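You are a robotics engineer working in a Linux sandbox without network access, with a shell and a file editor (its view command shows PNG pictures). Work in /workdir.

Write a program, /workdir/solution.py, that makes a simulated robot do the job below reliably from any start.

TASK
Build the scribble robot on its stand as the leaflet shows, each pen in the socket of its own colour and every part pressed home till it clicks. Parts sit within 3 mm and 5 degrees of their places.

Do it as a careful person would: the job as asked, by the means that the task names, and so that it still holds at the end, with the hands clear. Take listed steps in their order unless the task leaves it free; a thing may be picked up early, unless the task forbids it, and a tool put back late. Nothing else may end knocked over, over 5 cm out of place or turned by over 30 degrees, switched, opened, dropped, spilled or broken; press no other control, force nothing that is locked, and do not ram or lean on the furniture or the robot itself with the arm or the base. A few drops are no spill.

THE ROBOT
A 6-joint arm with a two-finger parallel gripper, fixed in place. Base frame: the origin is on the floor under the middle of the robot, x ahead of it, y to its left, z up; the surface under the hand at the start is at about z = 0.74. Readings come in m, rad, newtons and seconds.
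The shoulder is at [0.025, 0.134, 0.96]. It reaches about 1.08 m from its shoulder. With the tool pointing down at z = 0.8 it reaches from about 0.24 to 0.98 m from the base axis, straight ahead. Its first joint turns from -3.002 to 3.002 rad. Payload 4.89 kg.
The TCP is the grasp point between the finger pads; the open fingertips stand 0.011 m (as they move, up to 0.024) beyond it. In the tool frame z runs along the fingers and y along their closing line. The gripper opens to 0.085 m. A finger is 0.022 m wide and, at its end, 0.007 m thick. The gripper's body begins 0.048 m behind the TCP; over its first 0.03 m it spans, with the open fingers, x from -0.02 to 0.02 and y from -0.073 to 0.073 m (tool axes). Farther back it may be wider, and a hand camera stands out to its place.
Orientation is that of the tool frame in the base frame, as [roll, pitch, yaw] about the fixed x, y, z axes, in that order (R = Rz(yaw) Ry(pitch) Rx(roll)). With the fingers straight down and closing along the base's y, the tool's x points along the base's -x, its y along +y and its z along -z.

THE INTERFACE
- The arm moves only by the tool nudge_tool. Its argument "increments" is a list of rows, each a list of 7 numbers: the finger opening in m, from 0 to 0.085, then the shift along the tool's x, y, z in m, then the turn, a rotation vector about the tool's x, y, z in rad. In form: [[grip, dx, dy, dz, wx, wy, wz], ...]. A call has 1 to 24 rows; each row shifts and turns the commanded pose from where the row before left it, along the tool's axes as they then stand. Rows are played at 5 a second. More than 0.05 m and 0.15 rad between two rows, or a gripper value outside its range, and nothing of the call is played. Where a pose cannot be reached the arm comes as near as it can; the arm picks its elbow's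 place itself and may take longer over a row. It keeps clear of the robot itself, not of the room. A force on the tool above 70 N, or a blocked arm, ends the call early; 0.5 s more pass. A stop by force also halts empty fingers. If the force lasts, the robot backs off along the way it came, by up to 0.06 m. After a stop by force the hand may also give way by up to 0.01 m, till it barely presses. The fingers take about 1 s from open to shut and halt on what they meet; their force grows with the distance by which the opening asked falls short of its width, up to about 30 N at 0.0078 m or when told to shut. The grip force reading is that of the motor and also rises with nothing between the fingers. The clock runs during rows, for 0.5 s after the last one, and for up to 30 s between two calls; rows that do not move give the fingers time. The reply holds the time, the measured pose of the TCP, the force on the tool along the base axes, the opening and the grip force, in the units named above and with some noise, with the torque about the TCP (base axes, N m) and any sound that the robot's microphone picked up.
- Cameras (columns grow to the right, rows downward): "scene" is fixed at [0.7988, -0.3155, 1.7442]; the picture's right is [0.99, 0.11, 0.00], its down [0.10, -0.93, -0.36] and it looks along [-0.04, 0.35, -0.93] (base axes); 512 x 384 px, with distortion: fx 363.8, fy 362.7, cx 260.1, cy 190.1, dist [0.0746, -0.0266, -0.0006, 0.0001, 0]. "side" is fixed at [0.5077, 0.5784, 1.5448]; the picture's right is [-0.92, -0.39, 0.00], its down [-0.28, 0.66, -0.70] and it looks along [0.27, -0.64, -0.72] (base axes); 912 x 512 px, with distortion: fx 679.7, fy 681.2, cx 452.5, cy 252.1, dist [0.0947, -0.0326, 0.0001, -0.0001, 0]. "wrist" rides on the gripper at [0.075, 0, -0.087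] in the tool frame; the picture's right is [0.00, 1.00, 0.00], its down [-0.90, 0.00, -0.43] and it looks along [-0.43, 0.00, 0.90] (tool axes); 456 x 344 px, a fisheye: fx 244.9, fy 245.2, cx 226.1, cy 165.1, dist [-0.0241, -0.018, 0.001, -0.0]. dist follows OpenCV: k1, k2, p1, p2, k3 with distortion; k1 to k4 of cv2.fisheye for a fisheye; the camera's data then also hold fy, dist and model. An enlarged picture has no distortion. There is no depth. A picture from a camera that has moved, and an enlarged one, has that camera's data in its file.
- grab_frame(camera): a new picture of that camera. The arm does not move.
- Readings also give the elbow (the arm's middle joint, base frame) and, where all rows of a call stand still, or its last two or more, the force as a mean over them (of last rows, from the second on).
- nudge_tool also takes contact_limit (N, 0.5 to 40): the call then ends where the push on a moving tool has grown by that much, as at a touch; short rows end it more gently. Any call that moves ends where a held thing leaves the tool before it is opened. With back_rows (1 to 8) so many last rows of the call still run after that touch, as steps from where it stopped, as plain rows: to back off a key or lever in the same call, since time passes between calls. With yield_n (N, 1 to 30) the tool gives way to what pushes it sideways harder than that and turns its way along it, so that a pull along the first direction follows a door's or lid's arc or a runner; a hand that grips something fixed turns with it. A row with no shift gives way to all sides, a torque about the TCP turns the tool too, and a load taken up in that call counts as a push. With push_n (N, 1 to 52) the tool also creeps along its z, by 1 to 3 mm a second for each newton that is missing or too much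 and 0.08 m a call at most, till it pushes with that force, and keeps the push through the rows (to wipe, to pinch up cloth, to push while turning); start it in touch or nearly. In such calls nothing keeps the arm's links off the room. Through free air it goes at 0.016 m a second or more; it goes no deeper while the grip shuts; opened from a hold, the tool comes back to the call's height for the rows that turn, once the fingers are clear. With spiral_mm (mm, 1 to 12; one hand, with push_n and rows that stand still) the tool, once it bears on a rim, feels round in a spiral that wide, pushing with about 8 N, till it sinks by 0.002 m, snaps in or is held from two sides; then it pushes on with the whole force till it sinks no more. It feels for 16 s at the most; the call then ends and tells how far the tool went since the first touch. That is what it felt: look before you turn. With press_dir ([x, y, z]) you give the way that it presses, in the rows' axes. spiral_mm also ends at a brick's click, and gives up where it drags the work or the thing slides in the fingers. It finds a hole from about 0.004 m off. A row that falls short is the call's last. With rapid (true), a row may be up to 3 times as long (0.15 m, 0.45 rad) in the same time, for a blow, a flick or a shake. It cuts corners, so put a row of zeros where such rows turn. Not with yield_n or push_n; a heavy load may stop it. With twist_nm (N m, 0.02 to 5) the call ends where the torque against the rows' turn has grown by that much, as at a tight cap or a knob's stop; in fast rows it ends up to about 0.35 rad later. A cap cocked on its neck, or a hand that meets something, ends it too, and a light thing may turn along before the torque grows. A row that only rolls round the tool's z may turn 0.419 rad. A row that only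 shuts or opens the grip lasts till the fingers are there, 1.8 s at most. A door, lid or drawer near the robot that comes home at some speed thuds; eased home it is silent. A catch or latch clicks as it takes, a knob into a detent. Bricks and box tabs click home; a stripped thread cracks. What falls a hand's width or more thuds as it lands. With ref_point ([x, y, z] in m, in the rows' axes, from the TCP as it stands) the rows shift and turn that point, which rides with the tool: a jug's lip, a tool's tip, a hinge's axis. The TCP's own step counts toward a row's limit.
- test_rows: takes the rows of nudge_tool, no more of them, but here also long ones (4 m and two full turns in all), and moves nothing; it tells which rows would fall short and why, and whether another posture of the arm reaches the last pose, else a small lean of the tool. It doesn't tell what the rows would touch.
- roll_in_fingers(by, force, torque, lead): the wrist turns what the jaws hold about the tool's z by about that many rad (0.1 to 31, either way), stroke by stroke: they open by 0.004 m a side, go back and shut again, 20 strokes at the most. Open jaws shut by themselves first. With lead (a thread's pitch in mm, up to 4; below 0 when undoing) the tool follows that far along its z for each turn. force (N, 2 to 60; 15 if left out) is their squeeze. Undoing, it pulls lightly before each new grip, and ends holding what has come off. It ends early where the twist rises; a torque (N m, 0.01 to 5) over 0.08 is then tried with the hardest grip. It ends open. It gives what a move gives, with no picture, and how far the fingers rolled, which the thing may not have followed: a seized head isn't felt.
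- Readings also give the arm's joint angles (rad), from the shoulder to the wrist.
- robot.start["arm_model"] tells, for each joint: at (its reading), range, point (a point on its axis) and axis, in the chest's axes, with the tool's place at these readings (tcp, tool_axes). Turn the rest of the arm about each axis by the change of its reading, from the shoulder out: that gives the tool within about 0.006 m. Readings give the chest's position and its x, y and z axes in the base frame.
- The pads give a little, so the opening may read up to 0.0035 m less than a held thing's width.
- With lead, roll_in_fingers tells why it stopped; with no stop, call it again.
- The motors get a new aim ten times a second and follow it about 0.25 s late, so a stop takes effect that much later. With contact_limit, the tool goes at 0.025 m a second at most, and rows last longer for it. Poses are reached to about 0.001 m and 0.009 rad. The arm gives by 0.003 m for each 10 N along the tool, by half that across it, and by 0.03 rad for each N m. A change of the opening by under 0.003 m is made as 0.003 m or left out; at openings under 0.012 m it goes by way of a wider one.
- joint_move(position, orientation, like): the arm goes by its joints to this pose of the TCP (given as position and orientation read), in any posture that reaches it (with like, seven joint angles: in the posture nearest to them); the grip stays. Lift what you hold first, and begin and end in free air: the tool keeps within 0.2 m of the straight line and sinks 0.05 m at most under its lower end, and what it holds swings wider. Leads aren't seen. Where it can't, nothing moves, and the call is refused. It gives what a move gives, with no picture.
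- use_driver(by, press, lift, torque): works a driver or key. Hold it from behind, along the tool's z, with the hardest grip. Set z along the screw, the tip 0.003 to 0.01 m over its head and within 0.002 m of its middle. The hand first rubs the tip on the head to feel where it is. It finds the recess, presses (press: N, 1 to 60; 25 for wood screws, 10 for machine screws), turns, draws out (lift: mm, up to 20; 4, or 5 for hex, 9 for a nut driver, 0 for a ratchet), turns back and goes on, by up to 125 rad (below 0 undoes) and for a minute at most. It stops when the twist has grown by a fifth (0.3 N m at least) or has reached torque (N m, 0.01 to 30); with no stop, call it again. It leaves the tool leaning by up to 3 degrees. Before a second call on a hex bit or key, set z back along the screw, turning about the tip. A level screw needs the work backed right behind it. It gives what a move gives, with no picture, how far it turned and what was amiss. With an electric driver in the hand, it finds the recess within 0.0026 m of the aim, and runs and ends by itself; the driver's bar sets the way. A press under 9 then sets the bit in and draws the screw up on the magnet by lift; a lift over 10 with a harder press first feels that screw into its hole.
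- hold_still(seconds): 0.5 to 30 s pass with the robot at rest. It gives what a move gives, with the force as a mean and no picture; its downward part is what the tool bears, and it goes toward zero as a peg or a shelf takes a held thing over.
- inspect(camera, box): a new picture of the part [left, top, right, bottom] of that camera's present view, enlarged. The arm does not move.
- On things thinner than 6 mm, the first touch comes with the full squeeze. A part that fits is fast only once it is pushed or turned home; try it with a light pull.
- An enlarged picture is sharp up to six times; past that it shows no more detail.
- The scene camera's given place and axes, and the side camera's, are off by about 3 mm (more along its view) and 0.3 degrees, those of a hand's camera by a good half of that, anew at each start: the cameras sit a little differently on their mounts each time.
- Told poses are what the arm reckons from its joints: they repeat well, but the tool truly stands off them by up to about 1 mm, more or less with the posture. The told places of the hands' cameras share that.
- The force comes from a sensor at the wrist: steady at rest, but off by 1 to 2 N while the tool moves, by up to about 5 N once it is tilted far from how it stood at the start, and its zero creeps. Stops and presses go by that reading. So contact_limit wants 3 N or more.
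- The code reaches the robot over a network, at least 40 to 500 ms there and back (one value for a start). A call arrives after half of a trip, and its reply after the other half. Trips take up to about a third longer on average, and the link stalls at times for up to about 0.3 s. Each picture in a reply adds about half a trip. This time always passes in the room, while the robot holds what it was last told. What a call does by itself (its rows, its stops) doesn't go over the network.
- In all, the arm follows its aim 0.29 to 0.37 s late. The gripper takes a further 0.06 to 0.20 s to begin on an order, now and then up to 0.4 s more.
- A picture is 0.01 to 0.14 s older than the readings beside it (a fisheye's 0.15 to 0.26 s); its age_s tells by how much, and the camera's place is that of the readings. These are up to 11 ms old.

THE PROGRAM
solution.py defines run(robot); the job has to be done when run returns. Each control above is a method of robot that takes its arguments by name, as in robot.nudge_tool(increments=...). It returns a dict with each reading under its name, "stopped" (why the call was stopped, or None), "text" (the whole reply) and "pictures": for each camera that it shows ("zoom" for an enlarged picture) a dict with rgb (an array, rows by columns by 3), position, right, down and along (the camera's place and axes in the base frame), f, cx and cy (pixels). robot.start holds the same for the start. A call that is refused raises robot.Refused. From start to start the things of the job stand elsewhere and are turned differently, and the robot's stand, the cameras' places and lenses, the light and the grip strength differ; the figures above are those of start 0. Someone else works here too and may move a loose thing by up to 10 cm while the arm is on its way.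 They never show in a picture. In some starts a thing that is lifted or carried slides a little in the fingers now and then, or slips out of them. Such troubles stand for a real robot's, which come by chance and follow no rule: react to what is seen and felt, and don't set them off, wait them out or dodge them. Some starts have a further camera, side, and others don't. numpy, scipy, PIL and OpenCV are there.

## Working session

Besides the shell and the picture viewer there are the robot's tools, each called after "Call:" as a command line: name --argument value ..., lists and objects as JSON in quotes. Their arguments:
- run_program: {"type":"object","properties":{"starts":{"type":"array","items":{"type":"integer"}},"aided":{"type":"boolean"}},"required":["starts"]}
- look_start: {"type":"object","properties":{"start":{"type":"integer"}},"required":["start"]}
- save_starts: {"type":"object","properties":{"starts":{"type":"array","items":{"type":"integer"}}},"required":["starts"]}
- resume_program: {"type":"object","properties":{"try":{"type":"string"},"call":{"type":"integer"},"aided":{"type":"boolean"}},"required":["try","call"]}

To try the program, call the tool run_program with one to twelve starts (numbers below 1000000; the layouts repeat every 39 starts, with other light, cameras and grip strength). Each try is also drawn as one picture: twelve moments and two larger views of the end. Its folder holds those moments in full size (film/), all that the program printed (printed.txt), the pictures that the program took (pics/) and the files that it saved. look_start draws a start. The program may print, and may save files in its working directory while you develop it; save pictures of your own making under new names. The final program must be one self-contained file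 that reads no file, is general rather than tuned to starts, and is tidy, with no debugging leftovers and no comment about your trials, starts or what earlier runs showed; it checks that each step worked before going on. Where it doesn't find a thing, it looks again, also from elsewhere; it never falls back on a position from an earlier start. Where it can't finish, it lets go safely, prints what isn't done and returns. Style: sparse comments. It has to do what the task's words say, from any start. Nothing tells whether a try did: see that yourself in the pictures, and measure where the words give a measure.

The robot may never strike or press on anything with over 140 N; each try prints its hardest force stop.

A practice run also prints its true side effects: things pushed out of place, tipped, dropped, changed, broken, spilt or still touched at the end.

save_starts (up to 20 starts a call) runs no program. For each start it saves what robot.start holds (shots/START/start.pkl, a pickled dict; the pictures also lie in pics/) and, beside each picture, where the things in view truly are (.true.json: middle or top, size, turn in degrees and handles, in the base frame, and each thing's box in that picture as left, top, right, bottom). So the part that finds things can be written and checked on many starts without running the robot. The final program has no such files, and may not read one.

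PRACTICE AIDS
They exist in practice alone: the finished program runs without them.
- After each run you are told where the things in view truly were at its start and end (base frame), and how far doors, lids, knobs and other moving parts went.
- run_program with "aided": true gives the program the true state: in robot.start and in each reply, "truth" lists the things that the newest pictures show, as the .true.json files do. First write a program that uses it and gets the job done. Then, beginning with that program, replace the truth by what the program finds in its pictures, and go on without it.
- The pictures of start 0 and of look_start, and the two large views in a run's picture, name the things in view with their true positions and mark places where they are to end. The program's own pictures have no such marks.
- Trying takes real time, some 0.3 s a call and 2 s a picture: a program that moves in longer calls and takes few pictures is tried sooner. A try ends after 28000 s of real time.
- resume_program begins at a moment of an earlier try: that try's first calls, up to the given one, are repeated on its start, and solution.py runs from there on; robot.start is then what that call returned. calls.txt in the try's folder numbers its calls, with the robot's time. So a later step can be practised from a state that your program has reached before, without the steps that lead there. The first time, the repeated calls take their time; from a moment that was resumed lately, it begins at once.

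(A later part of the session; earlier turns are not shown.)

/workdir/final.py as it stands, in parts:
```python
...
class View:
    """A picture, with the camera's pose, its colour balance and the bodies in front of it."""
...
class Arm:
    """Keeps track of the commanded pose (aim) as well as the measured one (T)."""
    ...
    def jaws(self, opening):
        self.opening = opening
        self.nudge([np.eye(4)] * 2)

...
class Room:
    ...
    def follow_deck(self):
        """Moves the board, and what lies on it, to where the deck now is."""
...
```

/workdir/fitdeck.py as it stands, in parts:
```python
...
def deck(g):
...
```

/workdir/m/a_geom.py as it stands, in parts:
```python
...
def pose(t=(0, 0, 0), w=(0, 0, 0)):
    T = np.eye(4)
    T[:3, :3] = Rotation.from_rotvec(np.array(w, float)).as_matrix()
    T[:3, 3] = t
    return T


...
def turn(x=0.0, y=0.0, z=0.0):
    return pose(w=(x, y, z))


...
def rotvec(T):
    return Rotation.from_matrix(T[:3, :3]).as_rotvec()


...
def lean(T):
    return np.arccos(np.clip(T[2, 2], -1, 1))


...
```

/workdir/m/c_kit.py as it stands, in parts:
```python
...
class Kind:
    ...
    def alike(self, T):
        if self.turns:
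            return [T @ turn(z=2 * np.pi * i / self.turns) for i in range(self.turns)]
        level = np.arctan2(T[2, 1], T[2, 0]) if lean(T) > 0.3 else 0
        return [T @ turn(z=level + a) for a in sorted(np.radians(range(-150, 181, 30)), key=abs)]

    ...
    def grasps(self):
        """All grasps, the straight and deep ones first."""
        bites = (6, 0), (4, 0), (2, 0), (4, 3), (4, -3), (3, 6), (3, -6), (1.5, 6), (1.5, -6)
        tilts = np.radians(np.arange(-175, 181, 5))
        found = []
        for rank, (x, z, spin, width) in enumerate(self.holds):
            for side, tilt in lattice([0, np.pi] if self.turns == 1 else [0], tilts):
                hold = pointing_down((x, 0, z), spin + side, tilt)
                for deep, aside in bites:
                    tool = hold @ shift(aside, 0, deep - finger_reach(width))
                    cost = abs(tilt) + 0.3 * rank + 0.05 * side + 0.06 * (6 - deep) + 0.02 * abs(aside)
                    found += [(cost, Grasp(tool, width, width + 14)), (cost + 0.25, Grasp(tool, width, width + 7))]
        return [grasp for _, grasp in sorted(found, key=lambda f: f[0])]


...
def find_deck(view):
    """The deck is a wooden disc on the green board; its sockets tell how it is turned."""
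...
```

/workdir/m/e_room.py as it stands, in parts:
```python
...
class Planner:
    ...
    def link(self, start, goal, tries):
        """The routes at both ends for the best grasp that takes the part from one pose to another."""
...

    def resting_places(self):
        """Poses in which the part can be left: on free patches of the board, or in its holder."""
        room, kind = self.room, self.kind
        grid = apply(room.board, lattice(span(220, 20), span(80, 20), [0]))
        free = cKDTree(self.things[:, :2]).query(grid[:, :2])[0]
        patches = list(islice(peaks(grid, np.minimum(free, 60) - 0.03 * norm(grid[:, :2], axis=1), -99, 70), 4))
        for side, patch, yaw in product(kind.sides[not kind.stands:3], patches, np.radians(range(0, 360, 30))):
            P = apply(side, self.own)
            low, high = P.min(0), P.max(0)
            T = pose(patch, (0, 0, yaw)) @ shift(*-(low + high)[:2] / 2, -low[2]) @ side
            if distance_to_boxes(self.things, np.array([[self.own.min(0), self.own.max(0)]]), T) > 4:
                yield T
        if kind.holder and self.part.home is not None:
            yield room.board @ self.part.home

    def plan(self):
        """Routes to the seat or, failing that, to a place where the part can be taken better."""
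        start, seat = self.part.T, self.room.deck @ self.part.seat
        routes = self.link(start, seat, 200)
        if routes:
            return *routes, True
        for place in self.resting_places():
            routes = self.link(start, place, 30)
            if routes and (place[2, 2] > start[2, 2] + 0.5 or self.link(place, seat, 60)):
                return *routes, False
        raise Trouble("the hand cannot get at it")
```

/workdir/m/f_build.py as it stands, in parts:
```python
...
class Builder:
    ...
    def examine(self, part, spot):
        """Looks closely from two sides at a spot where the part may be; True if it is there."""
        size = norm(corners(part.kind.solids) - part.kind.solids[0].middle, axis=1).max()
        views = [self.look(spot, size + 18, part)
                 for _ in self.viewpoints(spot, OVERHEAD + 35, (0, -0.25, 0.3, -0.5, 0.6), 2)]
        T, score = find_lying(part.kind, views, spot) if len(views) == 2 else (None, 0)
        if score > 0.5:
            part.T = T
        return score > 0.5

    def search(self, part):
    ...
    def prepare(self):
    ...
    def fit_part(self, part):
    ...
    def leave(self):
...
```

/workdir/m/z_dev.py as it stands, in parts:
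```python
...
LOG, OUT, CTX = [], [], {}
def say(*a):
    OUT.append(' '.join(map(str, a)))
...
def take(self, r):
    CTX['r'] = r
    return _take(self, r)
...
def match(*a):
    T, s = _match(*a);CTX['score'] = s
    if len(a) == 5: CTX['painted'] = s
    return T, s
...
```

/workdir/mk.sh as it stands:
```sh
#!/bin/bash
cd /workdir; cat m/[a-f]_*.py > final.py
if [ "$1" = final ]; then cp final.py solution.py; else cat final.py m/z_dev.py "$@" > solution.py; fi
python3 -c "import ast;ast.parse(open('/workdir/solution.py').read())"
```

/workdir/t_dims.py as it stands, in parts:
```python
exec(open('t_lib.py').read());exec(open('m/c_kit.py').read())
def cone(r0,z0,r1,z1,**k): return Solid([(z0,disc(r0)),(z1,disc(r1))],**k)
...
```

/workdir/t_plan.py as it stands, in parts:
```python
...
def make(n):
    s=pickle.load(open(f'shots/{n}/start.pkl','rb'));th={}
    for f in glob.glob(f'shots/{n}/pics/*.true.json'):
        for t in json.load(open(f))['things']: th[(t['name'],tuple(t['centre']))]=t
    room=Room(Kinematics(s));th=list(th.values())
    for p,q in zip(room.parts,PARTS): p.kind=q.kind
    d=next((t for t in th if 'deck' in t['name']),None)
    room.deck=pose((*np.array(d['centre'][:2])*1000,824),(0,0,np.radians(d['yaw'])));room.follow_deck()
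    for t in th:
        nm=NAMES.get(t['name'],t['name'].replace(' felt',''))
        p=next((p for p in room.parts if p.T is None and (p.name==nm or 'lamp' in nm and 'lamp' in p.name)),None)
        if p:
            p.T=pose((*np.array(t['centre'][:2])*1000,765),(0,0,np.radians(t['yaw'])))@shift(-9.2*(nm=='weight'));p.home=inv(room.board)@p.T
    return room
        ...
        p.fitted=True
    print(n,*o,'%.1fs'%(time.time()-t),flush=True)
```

```bash
cd /workdir && python3 - <<'E'
s=open('t_plan.py').read()
s=s.replace("""    d=next((t for t in th if 'deck' in t['name']),None)
    room.deck=pose((*np.array(d['centre'][:2])*1000,824),(0,0,np.radians(d['yaw'])));room.follow_deck()
""","""    T,sc=max((find_deck(View(p)) for p in s['pictures'].values()),key=lambda f:f[1])
    room.deck=pose(T[:3,3],(0,0,np.radians(-45)));room.follow_deck();room.sc=sc
""").replace("print(n,*o,","print(n,*o,'%.2f'%room.sc,room.deck[:2,3],")
open('t_plan.py','w').write(s)
E
(python3 t_plan.py $(seq 0 19) & python3 t_plan.py $(seq 20 38); wait) 2>&1 | sort -n
```

```text
0 0/16 0/12 15/13 0/12 0/12 0/26 0/82 0/82 0/82 0/82 0.64 [824.  12.] 1.5s
1 0/16 0/12 0/13 0/12 0/12 0/26 0/82 0/82 0/82 0/82 0.57 [750.   8.] 0.8s
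2 0/16 0/12 10/13 0/12 0/12 0/26 0/82 0/82 0/82 0/82 0.62 [782. -30.] 0.8s
3 0/16 0/12 10/13 0/12 0/12 0/26 0/82 0/82 0/82 0/82 0.62 [784. -30.] 0.8s
4 0/16 0/12 0/13 0/12 0/12 0/26 0/82 0/82 0/82 0/82 0.58 [678.  10.] 0.8s
5 0/16 0/12 5/13 0/12 0/12 0/26 0/82 0/82 0/82 0/82 0.65 [746. -64.] 0.7s
6 0/16 0/12 15/13 0/12 0/12 0/26 0/82 0/82 0/82 0/82 0.65 [816.   6.] 1.1s
7 0/16 0/12 15/13 0/12 0/12 0/26 0/82 0/82 0/82 0/82 0.65 [824.  76.] 1.0s
8 0/16 0/12 15/13 0/12 0/12 0/26 0/82 0/82 0/82 0/82 0.62 [782. -92.] 1.0s
9 0/16 0/12 0/13 0/12 0/12 0/26 0/82 0/82 0/82 0/82 0.63 [752.  78.] 0.8s
10 0/16 0/12 0/13 0/12 0/12 0/26 0/82 0/82 0/82 0/82 0.63 [754.   4.] 0.7s
11 0/16 0/12 10/13 0/12 0/12 0/26 0/82 0/82 0/82 0/82 0.60 [788. -22.] 0.8s
12 0/16 0/12 15/13 0/12 0/12 0/26 0/82 0/82 0/82 0/82 0.56 [788. -96.] 1.1s
13 0/16 0/12 15/13 0/12 0/12 0/26 0/82 0/82 0/82 0/82 0.63 [ 782. -100.] 1.0s
14 0/16 10/12 25/14 0/12 0/12 10/26 0/82 0/82 0/82 0/82 0.58 [ 824. -136.] 2.4s
15 0/16 0/12 15/13 0/12 0/12 0/26 0/82 0/82 0/82 0/82 0.67 [824.   4.] 1.1s
16 0/16 0/12 5/13 0/12 0/12 0/26 0/82 0/82 0/82 0/82 0.48 [786.  42.] 0.8s
17 0/16 0/12 15/13 0/12 0/12 0/26 0/82 0/82 0/82 0/82 0.56 [ 786. -104.] 1.1s
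18 0/16 0/12 10/13 0/12 0/12 0/26 0/82 0/82 0/82 0/82 0.64 [786. -32.] 0.8s
19 0/16 5/12 20/13 0/12 0/12 5/26 0/82 0/82 0/82 0/82 0.69 [818. -60.] 1.5s
20 0/16 0/12 5/13 0/12 0/12 0/26 0/82 0/82 0/82 0/82 0.55 [784.  40.] 1.2s
21 0/16 0/12 10/13 0/12 0/12 0/26 0/82 0/82 0/82 0/82 0.63 [786. -34.] 0.8s
22 0/16 0/12 0/13 0/12 0/12 0/26 0/82 0/82 0/82 0/82 0.39 [746.   4.] 0.7s
23 0/16 10/12 25/14 0/12 0/12 10/26 0/82 0/82 0/82 0/82 0.54 [ 814. -134.] 2.2s
24 0/16 0/12 0/13 0/12 0/12 0/26 0/82 0/82 0/82 0/82 0.65 [682.   8.] 0.7s
25 0/16 0/12 5/13 0/12 0/12 0/26 0/82 0/82 0/82 0/82 0.69 [790.  40.] 0.8s
26 0/16 0/12 5/13 0/12 0/12 0/26 0/82 0/82 0/82 0/82 0.61 [748. -60.] 0.7s
27 0/16 0/12 10/13 0/12 0/12 0/26 0/82 0/82 0/82 0/82 0.59 [784. -28.] 0.8s
28 0/16 5/12 25/14 0/12 0/12 10/26 0/82 0/82 0/82 0/82 0.51 [856.  42.] 2.3s
29 0/16 0/12 0/13 0/12 0/12 0/26 0/82 0/82 0/82 0/82 0.58 [712. -98.] 0.7s
30 0/16 0/12 15/13 0/12 0/12 0/26 0/82 0/82 0/82 0/82 0.54 [ 786. -104.] 1.0s
31 0/16 0/12 5/13 0/12 0/12 0/26 0/82 0/82 0/82 0/82 0.67 [750. -68.] 0.8s
32 0/16 5/12 20/13 0/12 0/12 5/26 0/82 0/82 0/82 0/82 0.64 [820. -64.] 1.5s
33 0/16 0/12 0/13 0/12 0/12 0/26 0/82 0/82 0/82 0/82 0.52 [714. -32.] 0.7s
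34 0/16 0/12 0/13 0/12 0/12 0/26 0/82 0/82 0/82 0/82 0.59 [714.  42.] 0.8s
35 0/16 0/12 5/13 0/12 0/12 0/26 0/82 0/82 0/82 0/82 0.67 [754. -68.] 0.7s
36 0/16 0/12 0/13 0/12 0/12 0/26 0/82 0/82 0/82 0/82 0.47 [678. -64.] 0.8s
37 0/16 0/12 15/13 0/12 0/12 0/26 0/82 0/82 0/82 0/82 0.64 [818.  80.] 1.1s
38 0/16 0/12 10/13 0/12 0/12 0/26 0/82 0/82 0/82 0/82 0.61 [784. -32.] 0.8s
```

Call:
run_program --starts '[1,8,9,14,18,19,20,21,22,23,28,36]'

```text
start 1: the program ran to its end; ended at 413 s after 258 calls; force stops 0; side effects: none; picture: runs/020_start1/film.png
truly, at the start (base frame, m): red felt pen middle [0.594, 0.198, 0.819], turned -45.0 degrees; blue felt pen middle [0.51, 0.113, 0.819], turned -45.0 degrees; green felt pen middle [0.637, 0.24, 0.819], turned -45.0 degrees; purple felt pen middle [0.552, 0.155, 0.819], turned -45.0 degrees; shaker motor middle [0.799, -0.17, 0.782], turned -45.0 degrees; off-centre weight middle [0.855, -0.226, 0.781], turned -45.0 degrees; teal block battery middle [0.866, -0.11, 0.789], turned -45.0 degrees; plug-in switch middle [0.923, -0.159, 0.78], turned -45.0 degrees; plug-in lamp middle [0.583, 0.074, 0.783], turned -45.0 degrees; plug-in lamp middle [0.633, 0.124, 0.783], turned -45.0 degrees; round deck middle [0.75, 0.007, 0.829], turned -45.0 degrees; scribble robot board middle [0.742, 0.0, 0.782], turned -45.0 degrees
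truly, at the end (base frame, m): red felt pen middle [0.689, 0.008, 0.82], turned -28.0 degrees; blue felt pen middle [0.747, -0.052, 0.82], turned -46.0 degrees; green felt pen middle [0.808, 0.006, 0.82], turned -46.0 degrees; purple felt pen middle [0.75, 0.067, 0.82], turned -47.0 degrees; shaker motor middle [0.748, 0.007, 0.841], turned -46.0 degrees; off-centre weight middle [0.755, 0.0, 0.857], turned -46.0 degrees; teal block battery middle [0.784, 0.042, 0.848], turned -46.0 degrees; plug-in switch middle [0.711, -0.029, 0.839], turned -47.0 degrees; plug-in lamp middle [0.711, 0.046, 0.842], turned -46.0 degrees; plug-in lamp middle [0.786, -0.032, 0.842], turned -29.0 degrees; round deck middle [0.748, 0.007, 0.829], turned -46.0 degrees; scribble robot board middle [0.742, 0.0, 0.782], turned -45.0 degrees
All parts have clicked home.
slid 1 snaps 10 cpu 40

start 8: the program ran to its end; ended at 596 s after 319 calls; force stops 0; side effects: none; picture: runs/020_start8/film.png
truly, at the start (base frame, m): red felt pen middle [0.63, 0.092, 0.819], turned -45.0 degrees; blue felt pen middle [0.545, 0.007, 0.819], turned -45.0 degrees; green felt pen middle [0.672, 0.134, 0.819], turned -45.0 degrees; purple felt pen middle [0.587, 0.049, 0.819], turned -45.0 degrees; shaker motor middle [0.834, -0.276, 0.782], turned -45.0 degrees; off-centre weight middle [0.89, -0.332, 0.781], turned -45.0 degrees; teal block battery middle [0.902, -0.216, 0.789], turned -45.0 degrees; plug-in switch middle [0.958, -0.265, 0.78], turned -45.0 degrees; plug-in lamp middle [0.619, -0.032, 0.783], turned -45.0 degrees; plug-in lamp middle [0.668, 0.018, 0.783], turned -45.0 degrees; round deck middle [0.785, -0.099, 0.829], turned -45.0 degrees
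truly, at the end (base frame, m): red felt pen middle [0.726, -0.098, 0.82], turned -46.0 degrees; blue felt pen middle [0.785, -0.158, 0.82], turned -46.0 degrees; green felt pen middle [0.845, -0.099, 0.82], turned 115.0 degrees; purple felt pen middle [0.786, -0.039, 0.82], turned -45.0 degrees; shaker motor middle [0.785, -0.098, 0.841], turned 134.0 degrees; off-centre weight middle [0.792, -0.105, 0.857], turned -46.0 degrees; teal block battery middle [0.821, -0.063, 0.848], turned -45.0 degrees; plug-in switch middle [0.748, -0.135, 0.839], turned 135.0 degrees; plug-in lamp middle [0.748, -0.06, 0.842], turned -45.0 degrees; plug-in lamp middle [0.823, -0.137, 0.842], turned -46.0 degrees; round deck middle [0.785, -0.098, 0.829], turned -45.0 degrees; scribble robot board middle [0.778, -0.106, 0.782], turned -45.0 degrees
green pen: it slipped out of the fingers; trying again
green pen: it slipped out of the fingers; trying again
All parts have clicked home.
slid 3 snaps 10 cpu 72

start 9: the program ran to its end; ended at 353 s after 256 calls; force stops 0; side effects: none; picture: runs/020_start9/film.png
truly, at the start (base frame, m): red felt pen middle [0.594, 0.269, 0.819], turned -45.0 degrees; blue felt pen middle [0.51, 0.184, 0.819], turned -45.0 degrees; green felt pen middle [0.637, 0.311, 0.819], turned -45.0 degrees; purple felt pen middle [0.552, 0.226, 0.819], turned -45.0 degrees; shaker motor middle [0.799, -0.099, 0.782], turned -45.0 degrees; off-centre weight middle [0.855, -0.155, 0.781], turned -45.0 degrees; teal block battery middle [0.866, -0.039, 0.789], turned -45.0 degrees; plug-in switch middle [0.923, -0.088, 0.78], turned -45.0 degrees; plug-in lamp middle [0.583, 0.145, 0.783], turned -45.0 degrees; plug-in lamp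 middle [0.633, 0.194, 0.783], turned -45.0 degrees; round deck middle [0.75, 0.078, 0.829], turned -45.0 degrees
truly, at the end (base frame, m): red felt pen middle [0.691, 0.079, 0.82], turned -46.0 degrees; blue felt pen middle [0.75, 0.018, 0.82], turned -26.0 degrees; green felt pen middle [0.81, 0.077, 0.82], turned -46.0 degrees; purple felt pen middle [0.752, 0.137, 0.82], turned -46.0 degrees; shaker motor middle [0.751, 0.078, 0.841], turned -46.0 degrees; off-centre weight middle [0.757, 0.071, 0.857], turned -46.0 degrees; teal block battery middle [0.787, 0.113, 0.848], turned -45.0 degrees; plug-in switch middle [0.713, 0.042, 0.839], turned -45.0 degrees; plug-in lamp middle [0.713, 0.117, 0.842], turned -46.0 degrees; plug-in lamp middle [0.788, 0.039, 0.842], turned -46.0 degrees; round deck middle [0.751, 0.078, 0.829], turned -46.0 degrees; scribble robot board middle [0.743, 0.071, 0.782], turned -45.0 degrees
All parts have clicked home.
slid 0 snaps 10 cpu 41

start 14: the program ran to its end; ended at 486 s after 278 calls; force stops 0; side effects: none; picture: runs/020_start14/film.png
truly, at the start (base frame, m): red felt pen middle [0.665, 0.056, 0.819], turned -45.0 degrees; blue felt pen middle [0.58, -0.028, 0.819], turned -45.0 degrees; green felt pen middle [0.708, 0.099, 0.819], turned -45.0 degrees; purple felt pen middle [0.623, 0.014, 0.819], turned -45.0 degrees; shaker motor middle [0.87, -0.311, 0.782], turned -45.0 degrees; off-centre weight middle [0.926, -0.367, 0.781], turned -45.0 degrees; teal block battery middle [0.937, -0.251, 0.789], turned -45.0 degrees; plug-in switch middle [0.993, -0.301, 0.78], turned -45.0 degrees; plug-in lamp middle [0.654, -0.067, 0.783], turned -45.0 degrees; plug-in lamp middle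 [0.704, -0.018, 0.783], turned -45.0 degrees
truly, at the end (base frame, m): red felt pen middle [0.762, -0.134, 0.82], turned -45.0 degrees; blue felt pen middle [0.821, -0.193, 0.82], turned -45.0 degrees; green felt pen middle [0.88, -0.134, 0.82], turned -45.0 degrees; purple felt pen middle [0.821, -0.075, 0.82], turned -45.0 degrees; shaker motor middle [0.821, -0.134, 0.841], turned 135.0 degrees; off-centre weight middle [0.828, -0.141, 0.857], turned -45.0 degrees; teal block battery middle [0.856, -0.099, 0.848], turned 135.0 degrees; plug-in switch middle [0.784, -0.171, 0.839], turned 135.0 degrees; plug-in lamp middle [0.783, -0.096, 0.842], turned -45.0 degrees; plug-in lamp middle [0.859, -0.172, 0.842], turned -45.0 degrees; round deck middle [0.821, -0.134, 0.829], turned -45.0 degrees; scribble robot board middle [0.813, -0.141, 0.782], turned -45.0 degrees
motor: it slipped out of the fingers; trying again
All parts have clicked home.
slid 0 snaps 10 cpu 50

start 18: the program ran to its end; ended at 381 s after 258 calls; force stops 0; side effects: none; picture: runs/020_start18/film.png
truly, at the start (base frame, m): red felt pen middle [0.63, 0.163, 0.819], turned -45.0 degrees; blue felt pen middle [0.545, 0.078, 0.819], turned -45.0 degrees; green felt pen middle [0.672, 0.205, 0.819], turned -45.0 degrees; purple felt pen middle [0.587, 0.12, 0.819], turned -45.0 degrees; shaker motor middle [0.834, -0.205, 0.782], turned -45.0 degrees; off-centre weight middle [0.89, -0.261, 0.781], turned -45.0 degrees; teal block battery middle [0.902, -0.145, 0.789], turned -45.0 degrees; plug-in switch middle [0.958, -0.194, 0.78], turned -45.0 degrees; plug-in lamp middle [0.619, 0.039, 0.783], turned -45.0 degrees; plug-in lamp middle [0.668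, 0.088, 0.783], turned -45.0 degrees
truly, at the end (base frame, m): red felt pen middle [0.726, -0.027, 0.82], turned -46.0 degrees; blue felt pen middle [0.784, -0.087, 0.82], turned -47.0 degrees; green felt pen middle [0.845, -0.029, 0.82], turned -46.0 degrees; purple felt pen middle [0.786, 0.032, 0.82], turned -45.0 degrees; shaker motor middle [0.785, -0.028, 0.841], turned -46.0 degrees; off-centre weight middle [0.792, -0.034, 0.857], turned -46.0 degrees; teal block battery middle [0.821, 0.007, 0.848], turned -45.0 degrees; plug-in switch middle [0.748, -0.064, 0.839], turned 133.0 degrees; plug-in lamp middle [0.748, 0.011, 0.842], turned -46.0 degrees; plug-in lamp middle [0.823, -0.067, 0.842], turned -46.0 degrees; round deck middle [0.785, -0.028, 0.829], turned -46.0 degrees; scribble robot board middle [0.778, -0.035, 0.782], turned -45.0 degrees
All parts have clicked home.
slid 0 snaps 10 cpu 39

start 19: the program ran to its end; ended at 381 s after 252 calls; force stops 0; side effects: none; picture: runs/020_start19/film.png
truly, at the start (base frame, m): red felt pen middle [0.665, 0.127, 0.819], turned -45.0 degrees; blue felt pen middle [0.58, 0.042, 0.819], turned -45.0 degrees; green felt pen middle [0.708, 0.17, 0.819], turned -45.0 degrees; purple felt pen middle [0.623, 0.085, 0.819], turned -45.0 degrees; shaker motor middle [0.87, -0.24, 0.782], turned -45.0 degrees; off-centre weight middle [0.926, -0.296, 0.781], turned -45.0 degrees; teal block battery middle [0.937, -0.18, 0.789], turned -45.0 degrees; plug-in switch middle [0.993, -0.23, 0.78], turned -45.0 degrees; plug-in lamp middle [0.654, 0.004, 0.783], turned -45.0 degrees; plug-in lamp middle [0.704, 0.053, 0.783], turned -45.0 degrees
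truly, at the end (base frame, m): red felt pen middle [0.762, -0.064, 0.82], turned -45.0 degrees; blue felt pen middle [0.821, -0.123, 0.82], turned -45.0 degrees; green felt pen middle [0.881, -0.063, 0.82], turned -45.0 degrees; purple felt pen middle [0.821, -0.004, 0.82], turned -45.0 degrees; shaker motor middle [0.821, -0.063, 0.841], turned -45.0 degrees; off-centre weight middle [0.828, -0.07, 0.857], turned -45.0 degrees; teal block battery middle [0.856, -0.028, 0.848], turned 135.0 degrees; plug-in switch middle [0.785, -0.1, 0.839], turned 136.0 degrees; plug-in lamp middle [0.783, -0.025, 0.842], turned -72.0 degrees; plug-in lamp middle [0.859, -0.101, 0.842], turned -45.0 degrees; round deck middle [0.821, -0.063, 0.829], turned -45.0 degrees; scribble robot board middle [0.813, -0.071, 0.782], turned -45.0 degrees
All parts have clicked home.
slid 0 snaps 10 cpu 42

start 20: the program ran to its end; ended at 459 s after 273 calls; force stops 0; side effects: none; picture: runs/020_start20/film.png
truly, at the start (base frame, m): red felt pen middle [0.63, 0.233, 0.819], turned -45.0 degrees; blue felt pen middle [0.545, 0.148, 0.819], turned -45.0 degrees; green felt pen middle [0.672, 0.276, 0.819], turned -45.0 degrees; purple felt pen middle [0.587, 0.191, 0.819], turned -45.0 degrees; shaker motor middle [0.834, -0.134, 0.782], turned -45.0 degrees; off-centre weight middle [0.89, -0.19, 0.781], turned -45.0 degrees; teal block battery middle [0.902, -0.074, 0.789], turned -45.0 degrees; plug-in switch middle [0.958, -0.124, 0.78], turned -45.0 degrees; plug-in lamp middle [0.619, 0.11, 0.783], turned -45.0 degrees; plug-in lamp middle [0.668, 0.159, 0.783], turned -45.0 degrees
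truly, at the end (base frame, m): red felt pen middle [0.726, 0.043, 0.82], turned -44.0 degrees; blue felt pen middle [0.786, -0.016, 0.82], turned -45.0 degrees; green felt pen middle [0.845, 0.043, 0.82], turned -45.0 degrees; purple felt pen middle [0.785, 0.102, 0.82], turned -45.0 degrees; shaker motor middle [0.786, 0.043, 0.841], turned -45.0 degrees; off-centre weight middle [0.792, 0.036, 0.857], turned -45.0 degrees; teal block battery middle [0.821, 0.078, 0.848], turned -45.0 degrees; plug-in switch middle [0.749, 0.006, 0.839], turned 135.0 degrees; plug-in lamp middle [0.747, 0.081, 0.842], turned -44.0 degrees; plug-in lamp middle [0.824, 0.005, 0.842], turned -31.0 degrees; round deck middle [0.786, 0.043, 0.829], turned -45.0 degrees; scribble robot board middle [0.778, 0.035, 0.782], turned -45.0 degrees
All parts have clicked home.
slid 1 snaps 10 cpu 41

start 21: the program ran to its end; ended at 469 s after 256 calls; force stops 0; side effects: none; picture: runs/020_start21/film.png
truly, at the start (base frame, m): red felt pen middle [0.63, 0.163, 0.819], turned -45.0 degrees; blue felt pen middle [0.545, 0.078, 0.819], turned -45.0 degrees; green felt pen middle [0.672, 0.205, 0.819], turned -45.0 degrees; purple felt pen middle [0.587, 0.12, 0.819], turned -45.0 degrees; shaker motor middle [0.834, -0.205, 0.782], turned -45.0 degrees; off-centre weight middle [0.89, -0.261, 0.781], turned -45.0 degrees; teal block battery middle [0.902, -0.145, 0.789], turned -45.0 degrees; plug-in switch middle [0.958, -0.194, 0.78], turned -45.0 degrees; plug-in lamp middle [0.619, 0.039, 0.783], turned -45.0 degrees; plug-in lamp middle [0.668, 0.088, 0.783], turned -45.0 degrees
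truly, at the end (base frame, m): red felt pen middle [0.726, -0.028, 0.82], turned -45.0 degrees; blue felt pen middle [0.785, -0.088, 0.82], turned -45.0 degrees; green felt pen middle [0.845, -0.029, 0.82], turned -46.0 degrees; purple felt pen middle [0.786, 0.031, 0.82], turned -46.0 degrees; shaker motor middle [0.786, -0.029, 0.841], turned -45.0 degrees; off-centre weight middle [0.792, -0.035, 0.857], turned -46.0 degrees; teal block battery middle [0.821, 0.006, 0.848], turned -46.0 degrees; plug-in switch middle [0.749, -0.065, 0.839], turned 134.0 degrees; plug-in lamp middle [0.748, 0.01, 0.842], turned -45.0 degrees; plug-in lamp middle [0.824, -0.067, 0.842], turned -45.0 degrees; round deck middle [0.786, -0.029, 0.829], turned -46.0 degrees; scribble robot board middle [0.778, -0.035, 0.782], turned -45.0 degrees
All parts have clicked home.
slid 0 snaps 10 cpu 40

start 22: the program ran to its end; ended at 457 s after 301 calls; force stops 0; side effects: none; picture: runs/020_start22/film.png
truly, at the start (base frame, m): red felt pen middle [0.594, 0.198, 0.819], turned -45.0 degrees; blue felt pen middle [0.51, 0.113, 0.819], turned -45.0 degrees; green felt pen middle [0.637, 0.24, 0.819], turned -45.0 degrees; purple felt pen middle [0.552, 0.155, 0.819], turned -45.0 degrees; shaker motor middle [0.799, -0.17, 0.782], turned -45.0 degrees; off-centre weight middle [0.855, -0.226, 0.781], turned -45.0 degrees; teal block battery middle [0.866, -0.11, 0.789], turned -45.0 degrees; plug-in switch middle [0.923, -0.159, 0.78], turned -45.0 degrees; plug-in lamp middle [0.583, 0.074, 0.783], turned -45.0 degrees; plug-in lamp middle [0.633, 0.124, 0.783], turned -45.0 degrees
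truly, at the end (base frame, m): red felt pen middle [0.69, 0.009, 0.82], turned -46.0 degrees; blue felt pen middle [0.748, -0.052, 0.82], turned -47.0 degrees; green felt pen middle [0.809, 0.006, 0.82], turned -47.0 degrees; purple felt pen middle [0.751, 0.067, 0.82], turned -46.0 degrees; shaker motor middle [0.749, 0.008, 0.841], turned -47.0 degrees; off-centre weight middle [0.756, 0.001, 0.857], turned -47.0 degrees; teal block battery middle [0.786, 0.042, 0.848], turned -46.0 degrees; plug-in switch middle [0.712, -0.028, 0.839], turned -47.0 degrees; plug-in lamp middle [0.712, 0.047, 0.842], turned -46.0 degrees; plug-in lamp middle [0.786, -0.032, 0.842], turned -46.0 degrees; round deck middle [0.749, 0.008, 0.829], turned -47.0 degrees; scribble robot board middle [0.743, 0.0, 0.782], turned -45.0 degrees
All parts have clicked home.
slid 0 snaps 10 cpu 44

start 23: the program ran to its end; ended at 444 s after 259 calls; force stops 0; side effects: none; picture: runs/020_start23/film.png
truly, at the start (base frame, m): red felt pen middle [0.665, 0.056, 0.819], turned -45.0 degrees; blue felt pen middle [0.58, -0.028, 0.819], turned -45.0 degrees; green felt pen middle [0.708, 0.099, 0.819], turned -45.0 degrees; purple felt pen middle [0.623, 0.014, 0.819], turned -45.0 degrees; shaker motor middle [0.87, -0.311, 0.782], turned -45.0 degrees; off-centre weight middle [0.926, -0.367, 0.781], turned -45.0 degrees; teal block battery middle [0.937, -0.251, 0.789], turned -45.0 degrees; plug-in switch middle [0.993, -0.301, 0.78], turned -45.0 degrees; plug-in lamp middle [0.654, -0.067, 0.783], turned -45.0 degrees; plug-in lamp middle [0.704, -0.018, 0.783], turned -45.0 degrees; round deck middle [0.82, -0.134, 0.829], turned -45.0 degrees;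 scribble robot board middle [0.813, -0.141, 0.782], turned -45.0 degrees
truly, at the end (base frame, m): red felt pen middle [0.761, -0.134, 0.82], turned -45.0 degrees; blue felt pen middle [0.82, -0.193, 0.82], turned -45.0 degrees; green felt pen middle [0.88, -0.134, 0.82], turned -45.0 degrees; purple felt pen middle [0.82, -0.075, 0.82], turned -45.0 degrees; shaker motor middle [0.82, -0.134, 0.841], turned -45.0 degrees; off-centre weight middle [0.827, -0.141, 0.857], turned -45.0 degrees; teal block battery middle [0.855, -0.099, 0.848], turned 135.0 degrees; plug-in switch middle [0.783, -0.171, 0.839], turned 134.0 degrees; plug-in lamp middle [0.782, -0.096, 0.842], turned -45.0 degrees; plug-in lamp middle [0.858, -0.172, 0.842], turned -45.0 degrees; round deck middle [0.82, -0.134, 0.829], turned -45.0 degrees; scribble robot board middle [0.813, -0.141, 0.782], turned -45.0 degrees
All parts have clicked home.
slid 1 snaps 10 cpu 43

start 28: the program ran to its end; ended at 569 s after 297 calls; force stops 0; side effects: none; picture: runs/020_start28/film.png
truly, at the start (base frame, m): red felt pen middle [0.7, 0.233, 0.819], turned -45.0 degrees; blue felt pen middle [0.616, 0.148, 0.819], turned -45.0 degrees; green felt pen middle [0.743, 0.276, 0.819], turned -45.0 degrees; purple felt pen middle [0.658, 0.191, 0.819], turned -45.0 degrees; shaker motor middle [0.905, -0.134, 0.782], turned -45.0 degrees; off-centre weight middle [0.961, -0.19, 0.781], turned -45.0 degrees; teal block battery middle [0.972, -0.074, 0.789], turned -45.0 degrees; plug-in switch middle [1.029, -0.124, 0.78], turned -45.0 degrees; plug-in lamp middle [0.689, 0.11, 0.783], turned -45.0 degrees; plug-in lamp middle [0.739, 0.159, 0.783], turned -45.0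 degrees
truly, at the end (base frame, m): red felt pen middle [0.796, 0.044, 0.82], turned 145.0 degrees; blue felt pen middle [0.855, -0.016, 0.82], turned -47.0 degrees; green felt pen middle [0.915, 0.042, 0.82], turned -46.0 degrees; purple felt pen middle [0.856, 0.103, 0.82], turned -46.0 degrees; shaker motor middle [0.855, 0.043, 0.841], turned -46.0 degrees; off-centre weight middle [0.862, 0.037, 0.857], turned -46.0 degrees; teal block battery middle [0.891, 0.078, 0.848], turned 134.0 degrees; plug-in switch middle [0.818, 0.007, 0.839], turned 134.0 degrees; plug-in lamp middle [0.818, 0.082, 0.842], turned -46.0 degrees; plug-in lamp middle [0.893, 0.005, 0.842], turned -46.0 degrees; round deck middle [0.855, 0.043, 0.829], turned -46.0 degrees; scribble robot board middle [0.849, 0.035, 0.782], turned -45.0 degrees
blue pen: it slipped out of the fingers; trying again
red pen: it slipped out of the fingers; trying again
All parts have clicked home.
slid 0 snaps 10 cpu 57

start 36: the program ran to its end; ended at 445 s after 251 calls; force stops 0; side effects: none; picture: runs/020_start36/film.png
truly, at the start (base frame, m): red felt pen middle [0.524, 0.127, 0.819], turned -45.0 degrees; blue felt pen middle [0.439, 0.042, 0.819], turned -45.0 degrees; green felt pen middle [0.566, 0.17, 0.819], turned -45.0 degrees; purple felt pen middle [0.481, 0.085, 0.819], turned -45.0 degrees; shaker motor middle [0.728, -0.24, 0.782], turned -45.0 degrees; off-centre weight middle [0.784, -0.296, 0.781], turned -45.0 degrees; teal block battery middle [0.795, -0.18, 0.789], turned -45.0 degrees; plug-in switch middle [0.852, -0.23, 0.78], turned -45.0 degrees; plug-in lamp middle [0.513, 0.004, 0.783], turned -45.0 degrees; plug-in lamp middle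 [0.562, 0.053, 0.783], turned -45.0 degrees; round deck middle [0.679, -0.064, 0.829], turned -45.0 degrees; scribble robot board middle [0.672, -0.071, 0.782], turned -45.0 degrees; scribble robot leaflet middle [0.828, 0.216, 0.873], turned -54.0 degrees
truly, at the end (base frame, m): red felt pen middle [0.62, -0.063, 0.82], turned -28.0 degrees; blue felt pen middle [0.678, -0.123, 0.82], turned -23.0 degrees; green felt pen middle [0.739, -0.065, 0.82], turned -47.0 degrees; purple felt pen middle [0.681, -0.004, 0.82], turned -46.0 degrees; shaker motor middle [0.68, -0.064, 0.841], turned -46.0 degrees; off-centre weight middle [0.686, -0.071, 0.857], turned -47.0 degrees; teal block battery middle [0.716, -0.029, 0.848], turned -46.0 degrees; plug-in switch middle [0.642, -0.1, 0.839], turned -47.0 degrees; plug-in lamp middle [0.642, -0.025, 0.842], turned -47.0 degrees; plug-in lamp middle [0.717, -0.103, 0.842], turned -46.0 degrees; round deck middle [0.68, -0.064, 0.829], turned -46.0 degrees; scribble robot board middle [0.672, -0.071, 0.782], turned -45.0 degrees
All parts have clicked home.
slid 0 snaps 10 cpu 41
```

```bash
cd /workdir && for s in 8 14 28; do echo "--- $s"; grep -E "STOP|EXAMINE|search|tilt [3-9]|SLID" runs/020_start$s/trace.txt | cut -c1-200; done; python3 - <<'E'
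import re,glob,collections,numpy as np
sh=collections.defaultdict(list);tries=collections.defaultdict(list);ms=collections.defaultdict(list);F=collections.defaultdict(list);dk=[]
for f in glob.glob('runs/020_*/trace.txt'):
    part=None
    for l in open(f):
        if m:=re.match(r'== (fetch|insert) (.*) t\d',l):
            part=m[2].split()[-1]
            if m[1]=='insert': tries[part].append(0)
        if m:=re.match(r'  #\d+ grip \S+/(\S+) \S+/(\S+)',l): sh[part].append(float(m[1]))
        if m:=re.match(r'  #\d+ deck  sc (\S+) sh (\S+)',l): dk.append(float(m[2]))
        elif m:=re.match(r'  #\d+ (.*) sc (\S+) sh (\S+)',l): ms[m[1].replace('first ','').replace('second ','')].append((float(m[2]),float(m[3])))
        if re.match(r'    t\d+ 4 ',l): tries[part][-1]+=1
        if (m:=re.match(r'    t\d+ (\d+) ',l)) and 'snap' in l: F[part].append(int(m[1]))
for k in sh: print(k,'grip share',np.percentile(sh[k],[0,5,50]).round(2),'tries',collections.Counter(tries[k]),collections.Counter(F[k]))
for k in ms: print(k,np.percentile(ms[k],[0,5,50],axis=0).round(2).T.tolist())
print(np.percentile(dk,[0,1,5,50]))
E
```

```text
--- 8
    t334 [-188.5    25.67  121.43] [0.2 0.5 0.4] F [0.3, 0.7, 0.3] gap 0.0 heard: thud !STOP stopped in row 5: the held thing left the tool; the commanded pose is 
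== search green pen t338 call 197
  #72 EXAMINE [-100.   75.    5.] 0.73/0.95 0.38/0.58 0.34/0.29 0.34/0.29 score 0.85 [-99.91  73.36   8.27] axis [ 0.99 -0.14  0.04] cpu 7.3
  plan STAGE [-138.17  -41.8     7.96] [100.8 -41.8 100.8] w 16 30 tips [-6.  -0.  87.5] tilt 3/5 back 45 out [0. 0. 0.] cpu 1.7
    t380 [-234.34   30.25  124.95] [121.2  -7.5 125.7] F [0.0, 0.2, -0.3] gap 0.0 !STOP stopped in row 6: the held thing left the tool; the commanded pose is 
== search green pen t385 call 216
  #80 EXAMINE [-110.   75.    5.] 0.76/0.96 0.38/0.51 0.34/0.34 0.34/0.34 score 0.86 [-107.31   73.      8.81] axis [ 0.98 -0.19  0.03] cpu 6.7
  plan STAGE [-138.17  -41.8     7.96] [100.8 -41.8 100.8] w 16 30 tips [-6.  -0.  87.5] tilt 3/5 back 45 out [0. 0. 0.] cpu 1.8
  #85 EXAMINE [ -72. -107.    7.] 0.76/0.93 0.71/0.71 0.41/0.37 0.41/0.37 score 0.84 [ -72.67 -106.71    7.77] axis [ 0.7  -0.71  0.02] cpu 6.4
  plan direct w 16 30 tips [ 3.7 -0.  82.4] tilt 59/30 back 45 out [0. 0. 0.] cpu 0.1
  plan direct w 16 30 tips [ 3.7 -0.  82.4] tilt 59/30 back 45 out [0. 0. 0.] cpu 0.1
  #90 grip 0.68/0.66 0.78/0.95 d [ 0.96  0.08 -1.76] [ 0.   2.2 -0. ] !SLID green pen
  #96 grip 0.71/0.64 0.71/0.70 d [-1.7   0.77 -2.61] [-0.1 -2.3 -0.1] !SLID blue pen
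  #98 grip 0.60/0.50 0.75/0.93 d [1.92 0.38 2.15] [-0.4  2.2  0.2] !SLID blue pen
--- 14
    t53 [160.3  -88.78  63.75] [-0.5  0.1 -0.6] F [0.0, 0.2, -0.4] gap 0.0 heard: thud !STOP stopped in row 6: the held thing left the tool; the commanded pose is 
== search motor t57 call 28
  #16 EXAMINE [160. -80.  23.] 0.75/0.82 0.71/0.81 0.54/0.22 0.49/0.22 score 0.79 [159.95 -78.49  25.05] axis [-0. -0.  1.] cpu 5.4
--- 28
  plan direct w 12 26 tips [ 0.5 -0.  11.5] tilt 5/5 back 45 out [0. 0. 0.] cpu 0.1
  plan direct w 12 26 tips [ 0.5 -0.  11.5] tilt 5/5 back 45 out [0. 0. 0.] cpu 0.1
    t393 12 [-285.39  -56.21   31.22] [-0.2  0.2  0.4] F [0.4, -0.2, -0.8] gap 0.0 !STOP stopped in row 4: the held thing left the tool; the commanded pose is 
== search blue pen t399 call 222
  #80 EXAMINE [-245.  -85.   89.] 0.80/0.97 0.80/0.97 0.31/0.29 0.37/0.32 score 0.89 [-243.92  -83.7    94.33] axis [0.   0.02 1.  ] cpu 4.0
    t481 [-43.92  13.94 120.89] [ 0.2  0.2 -0. ] F [0.1, 0.0, -0.2] gap 0.0 heard: thud !STOP stopped in row 8: the held thing left the tool; the commanded pose is 
== search red pen t486 call 264
  #96 EXAMINE [-130. -105.    5.] 0.84/0.99 0.85/0.98 0.46/0.32 0.46/0.32 score 0.92 [-126.66 -108.56    9.48] axis [ 0.43 -0.9   0.04] cpu 4.1
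  plan direct w 16 30 tips [ 3.7 -0.  82.4] tilt 58/30 back 45 out [0. 0. 0.] cpu 0.1
motor grip share [0.39 0.71 0.83] tries Counter({1: 12, 0: 1}) Counter({13: 11, 19: 1})
weight grip share [0.58 0.65 0.83] tries Counter({1: 12}) Counter({13: 12})
switch grip share [0.5  0.51 0.62] tries Counter({1: 11, 2: 1}) Counter({25: 6, 19: 6})
lamp grip share [0.53 0.55 0.62] tries Counter({1: 21, 2: 2, 4: 1}) Counter({19: 24})
battery grip share [0.77 0.8  0.89] tries Counter({1: 12}) Counter({19: 12})
pen grip share [0.5  0.74 0.91] tries Counter({1: 49, 0: 1}) Counter({13: 41, 19: 7})
motor [[0.7, 0.71, 0.8], [0.53, 0.69, 0.88]]
weight [[0.72, 0.74, 0.81], [0.61, 0.79, 0.92]]
switch [[0.76, 0.77, 0.81], [0.59, 0.62, 0.68]]
lamp [[0.58, 0.69, 0.75], [0.84, 0.87, 0.92]]
battery [[0.59, 0.76, 0.8], [0.81, 0.87, 0.97]]
purple pen [[0.77, 0.78, 0.81], [0.88, 0.92, 0.97]]
green pen [[0.55, 0.61, 0.77], [0.8, 0.84, 0.94]]
blue pen [[0.78, 0.79, 0.83], [0.87, 0.91, 0.97]]
red pen [[0.78, 0.78, 0.83], [0.77, 0.88, 0.98]]
[0.6    0.7596 0.79   0.93  ]
```

View /workdir/runs/020_start19/film.png

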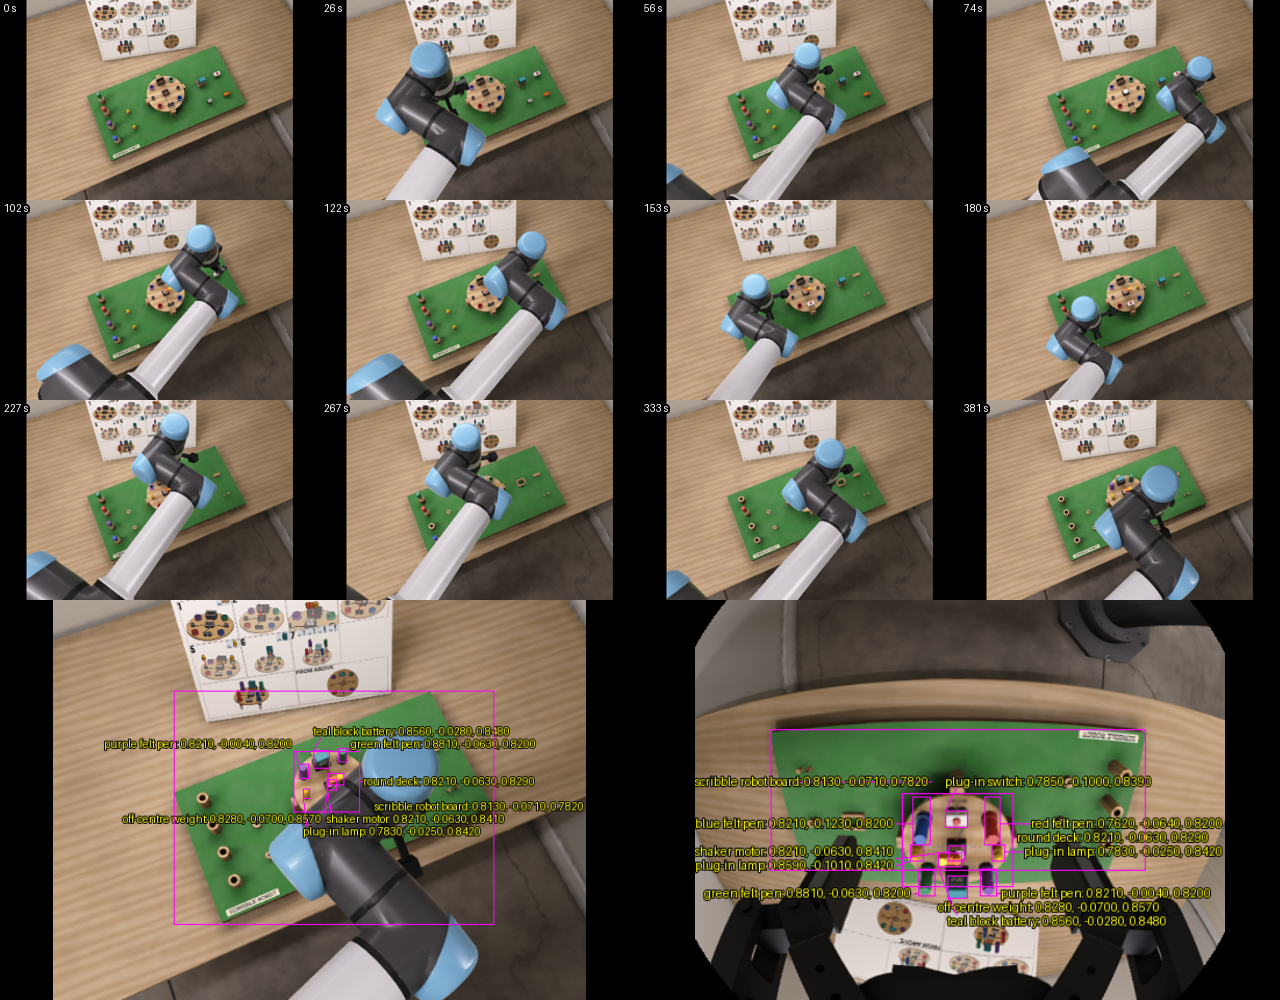

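```bash
cd /workdir && python3 - <<'E'
s=open('m/c_kit.py').read()
s=s.replace('''        if self.turns:
            return [T @ turn(z=2 * np.pi * i / self.turns) for i in range(self.turns)]
''','''        """A round part may be taken and put in at any turn about its axis."""
        if self.turns:
            return [T]
''').replace("[0, np.pi] if self.turns == 1 else [0]","[0, np.pi] if self.turns else [0]")
open('m/c_kit.py','w').write(s)
s=open('m/e_room.py').read()
s=s.replace('''    def resting_places(self):''','''    def to_seat(self, start, tries):
        seat = self.room.deck @ self.part.seat
        routes = self.link(start, seat, tries)
        if not routes and self.kind.turns == 2 and lean(start) > 0.3:
            routes = self.link(start, seat @ turn(z=np.pi), tries)
        return routes

    def resting_places(self):''')
s=s.replace('''        start, seat = self.part.T, self.room.deck @ self.part.seat
        routes = self.link(start, seat, 200)
''','''        start = self.part.T
        routes = self.to_seat(start, 200)
''').replace("self.link(place, seat, 60)","self.to_seat(place, 60)")
open('m/e_room.py','w').write(s)
s=open('m/f_build.py').read()
s=s.replace('''        if score > 0.5:
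            part.T = T
''','''        if score > 0.5:
            reversed_ = part.kind.turns == 2 and T[:3, 0] @ (self.room.deck @ part.seat)[:3, 0] < 0
            part.T = T @ turn(z=np.pi * reversed_)
''')
open('m/f_build.py','w').write(s)
E
cat > m/y_drop.py <<'E'
DROP_P=float(0.6)
RNG=np.random.default_rng(0);DROPPED=set()
_nudge2=Arm.nudge
def nudge2(self,steps,**o):
    b=CTX.get('b');f=sys._getframe(1);names=[]
    while f: names.append(f.f_code.co_name);f=f.f_back
    if b and b.held and b.held.name not in DROPPED and 'travel' in names and len(steps)>5 and not o and norm(sum(S[:2,3] for S in steps))>40:
        DROPPED.add(b.held.name)
        if RNG.random()<DROP_P:
            k=int(RNG.integers(0,max(1,len(steps)-4)))
            rows=[[(0 if i<k else (self.gap+6)/1000),*(S[:3,3]/1000).tolist(),*rotvec(S).tolist()] for i,S in enumerate(steps[:k+2])]
            self.take(self.robot.nudge_tool(increments=rows));say('  DROPPED',b.held.name,'at row',k,'of',len(steps))
            self.take(self.robot.nudge_tool(increments=[[(self.gap+6)/1000]+[0]*6]));self.jaws(0)
            return False
    return _nudge2(self,steps,**o)
Arm.nudge=nudge2
_run2=_run
def _run(robot):
    global RNG
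    RNG=np.random.default_rng(int(np.sum(robot.start['pictures']['scene']['rgb'])))
    builder=Builder(robot);builder.prepare()
    import io,contextlib
    for part in builder.room.parts:
        try:
            with contextlib.redirect_stdout(io.StringIO()): builder.fit_part(part)
        except Trouble as e:
            print('FAILED',e);builder.leave();robot.grab_frame(camera='scene')
            if part.name=='motor': break
    builder.leave();print('dropped',sum('DROPPED' in l for l in OUT),'troubles',sum('!! TROUBLE' in l for l in OUT))
E
./mk.sh m/y_drop.py; (python3 t_plan.py 0 14 23 28 & python3 t_plan.py 19 32 36 8; wait) 2>&1 | sort -n
```

```text
0 0/16 0/12 15/13 0/12 0/12 0/26 0/82 0/82 0/82 0/82 0.64 [824.  12.] 1.4s
8 0/16 0/12 15/13 0/12 0/12 0/26 0/82 0/82 0/82 0/82 0.62 [782. -92.] 1.0s
14 0/16 10/12 25/14 0/12 0/12 10/26 0/82 0/82 0/82 0/82 0.58 [ 824. -136.] 1.8s
19 0/16 5/12 20/13 0/12 0/12 5/26 0/82 0/82 0/82 0/82 0.69 [818. -60.] 1.7s
23 0/16 10/12 25/14 0/12 0/12 10/26 0/82 0/82 0/82 0/82 0.54 [ 814. -134.] 1.8s
28 0/16 5/12 25/14 0/12 0/12 10/26 0/82 0/82 0/82 0/82 0.51 [856.  42.] 1.7s
32 0/16 5/12 20/13 0/12 0/12 5/26 0/82 0/82 0/82 0/82 0.64 [820. -64.] 1.3s
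36 0/16 0/12 0/13 0/12 0/12 0/26 0/82 0/82 0/82 0/82 0.47 [678. -64.] 0.7s
```

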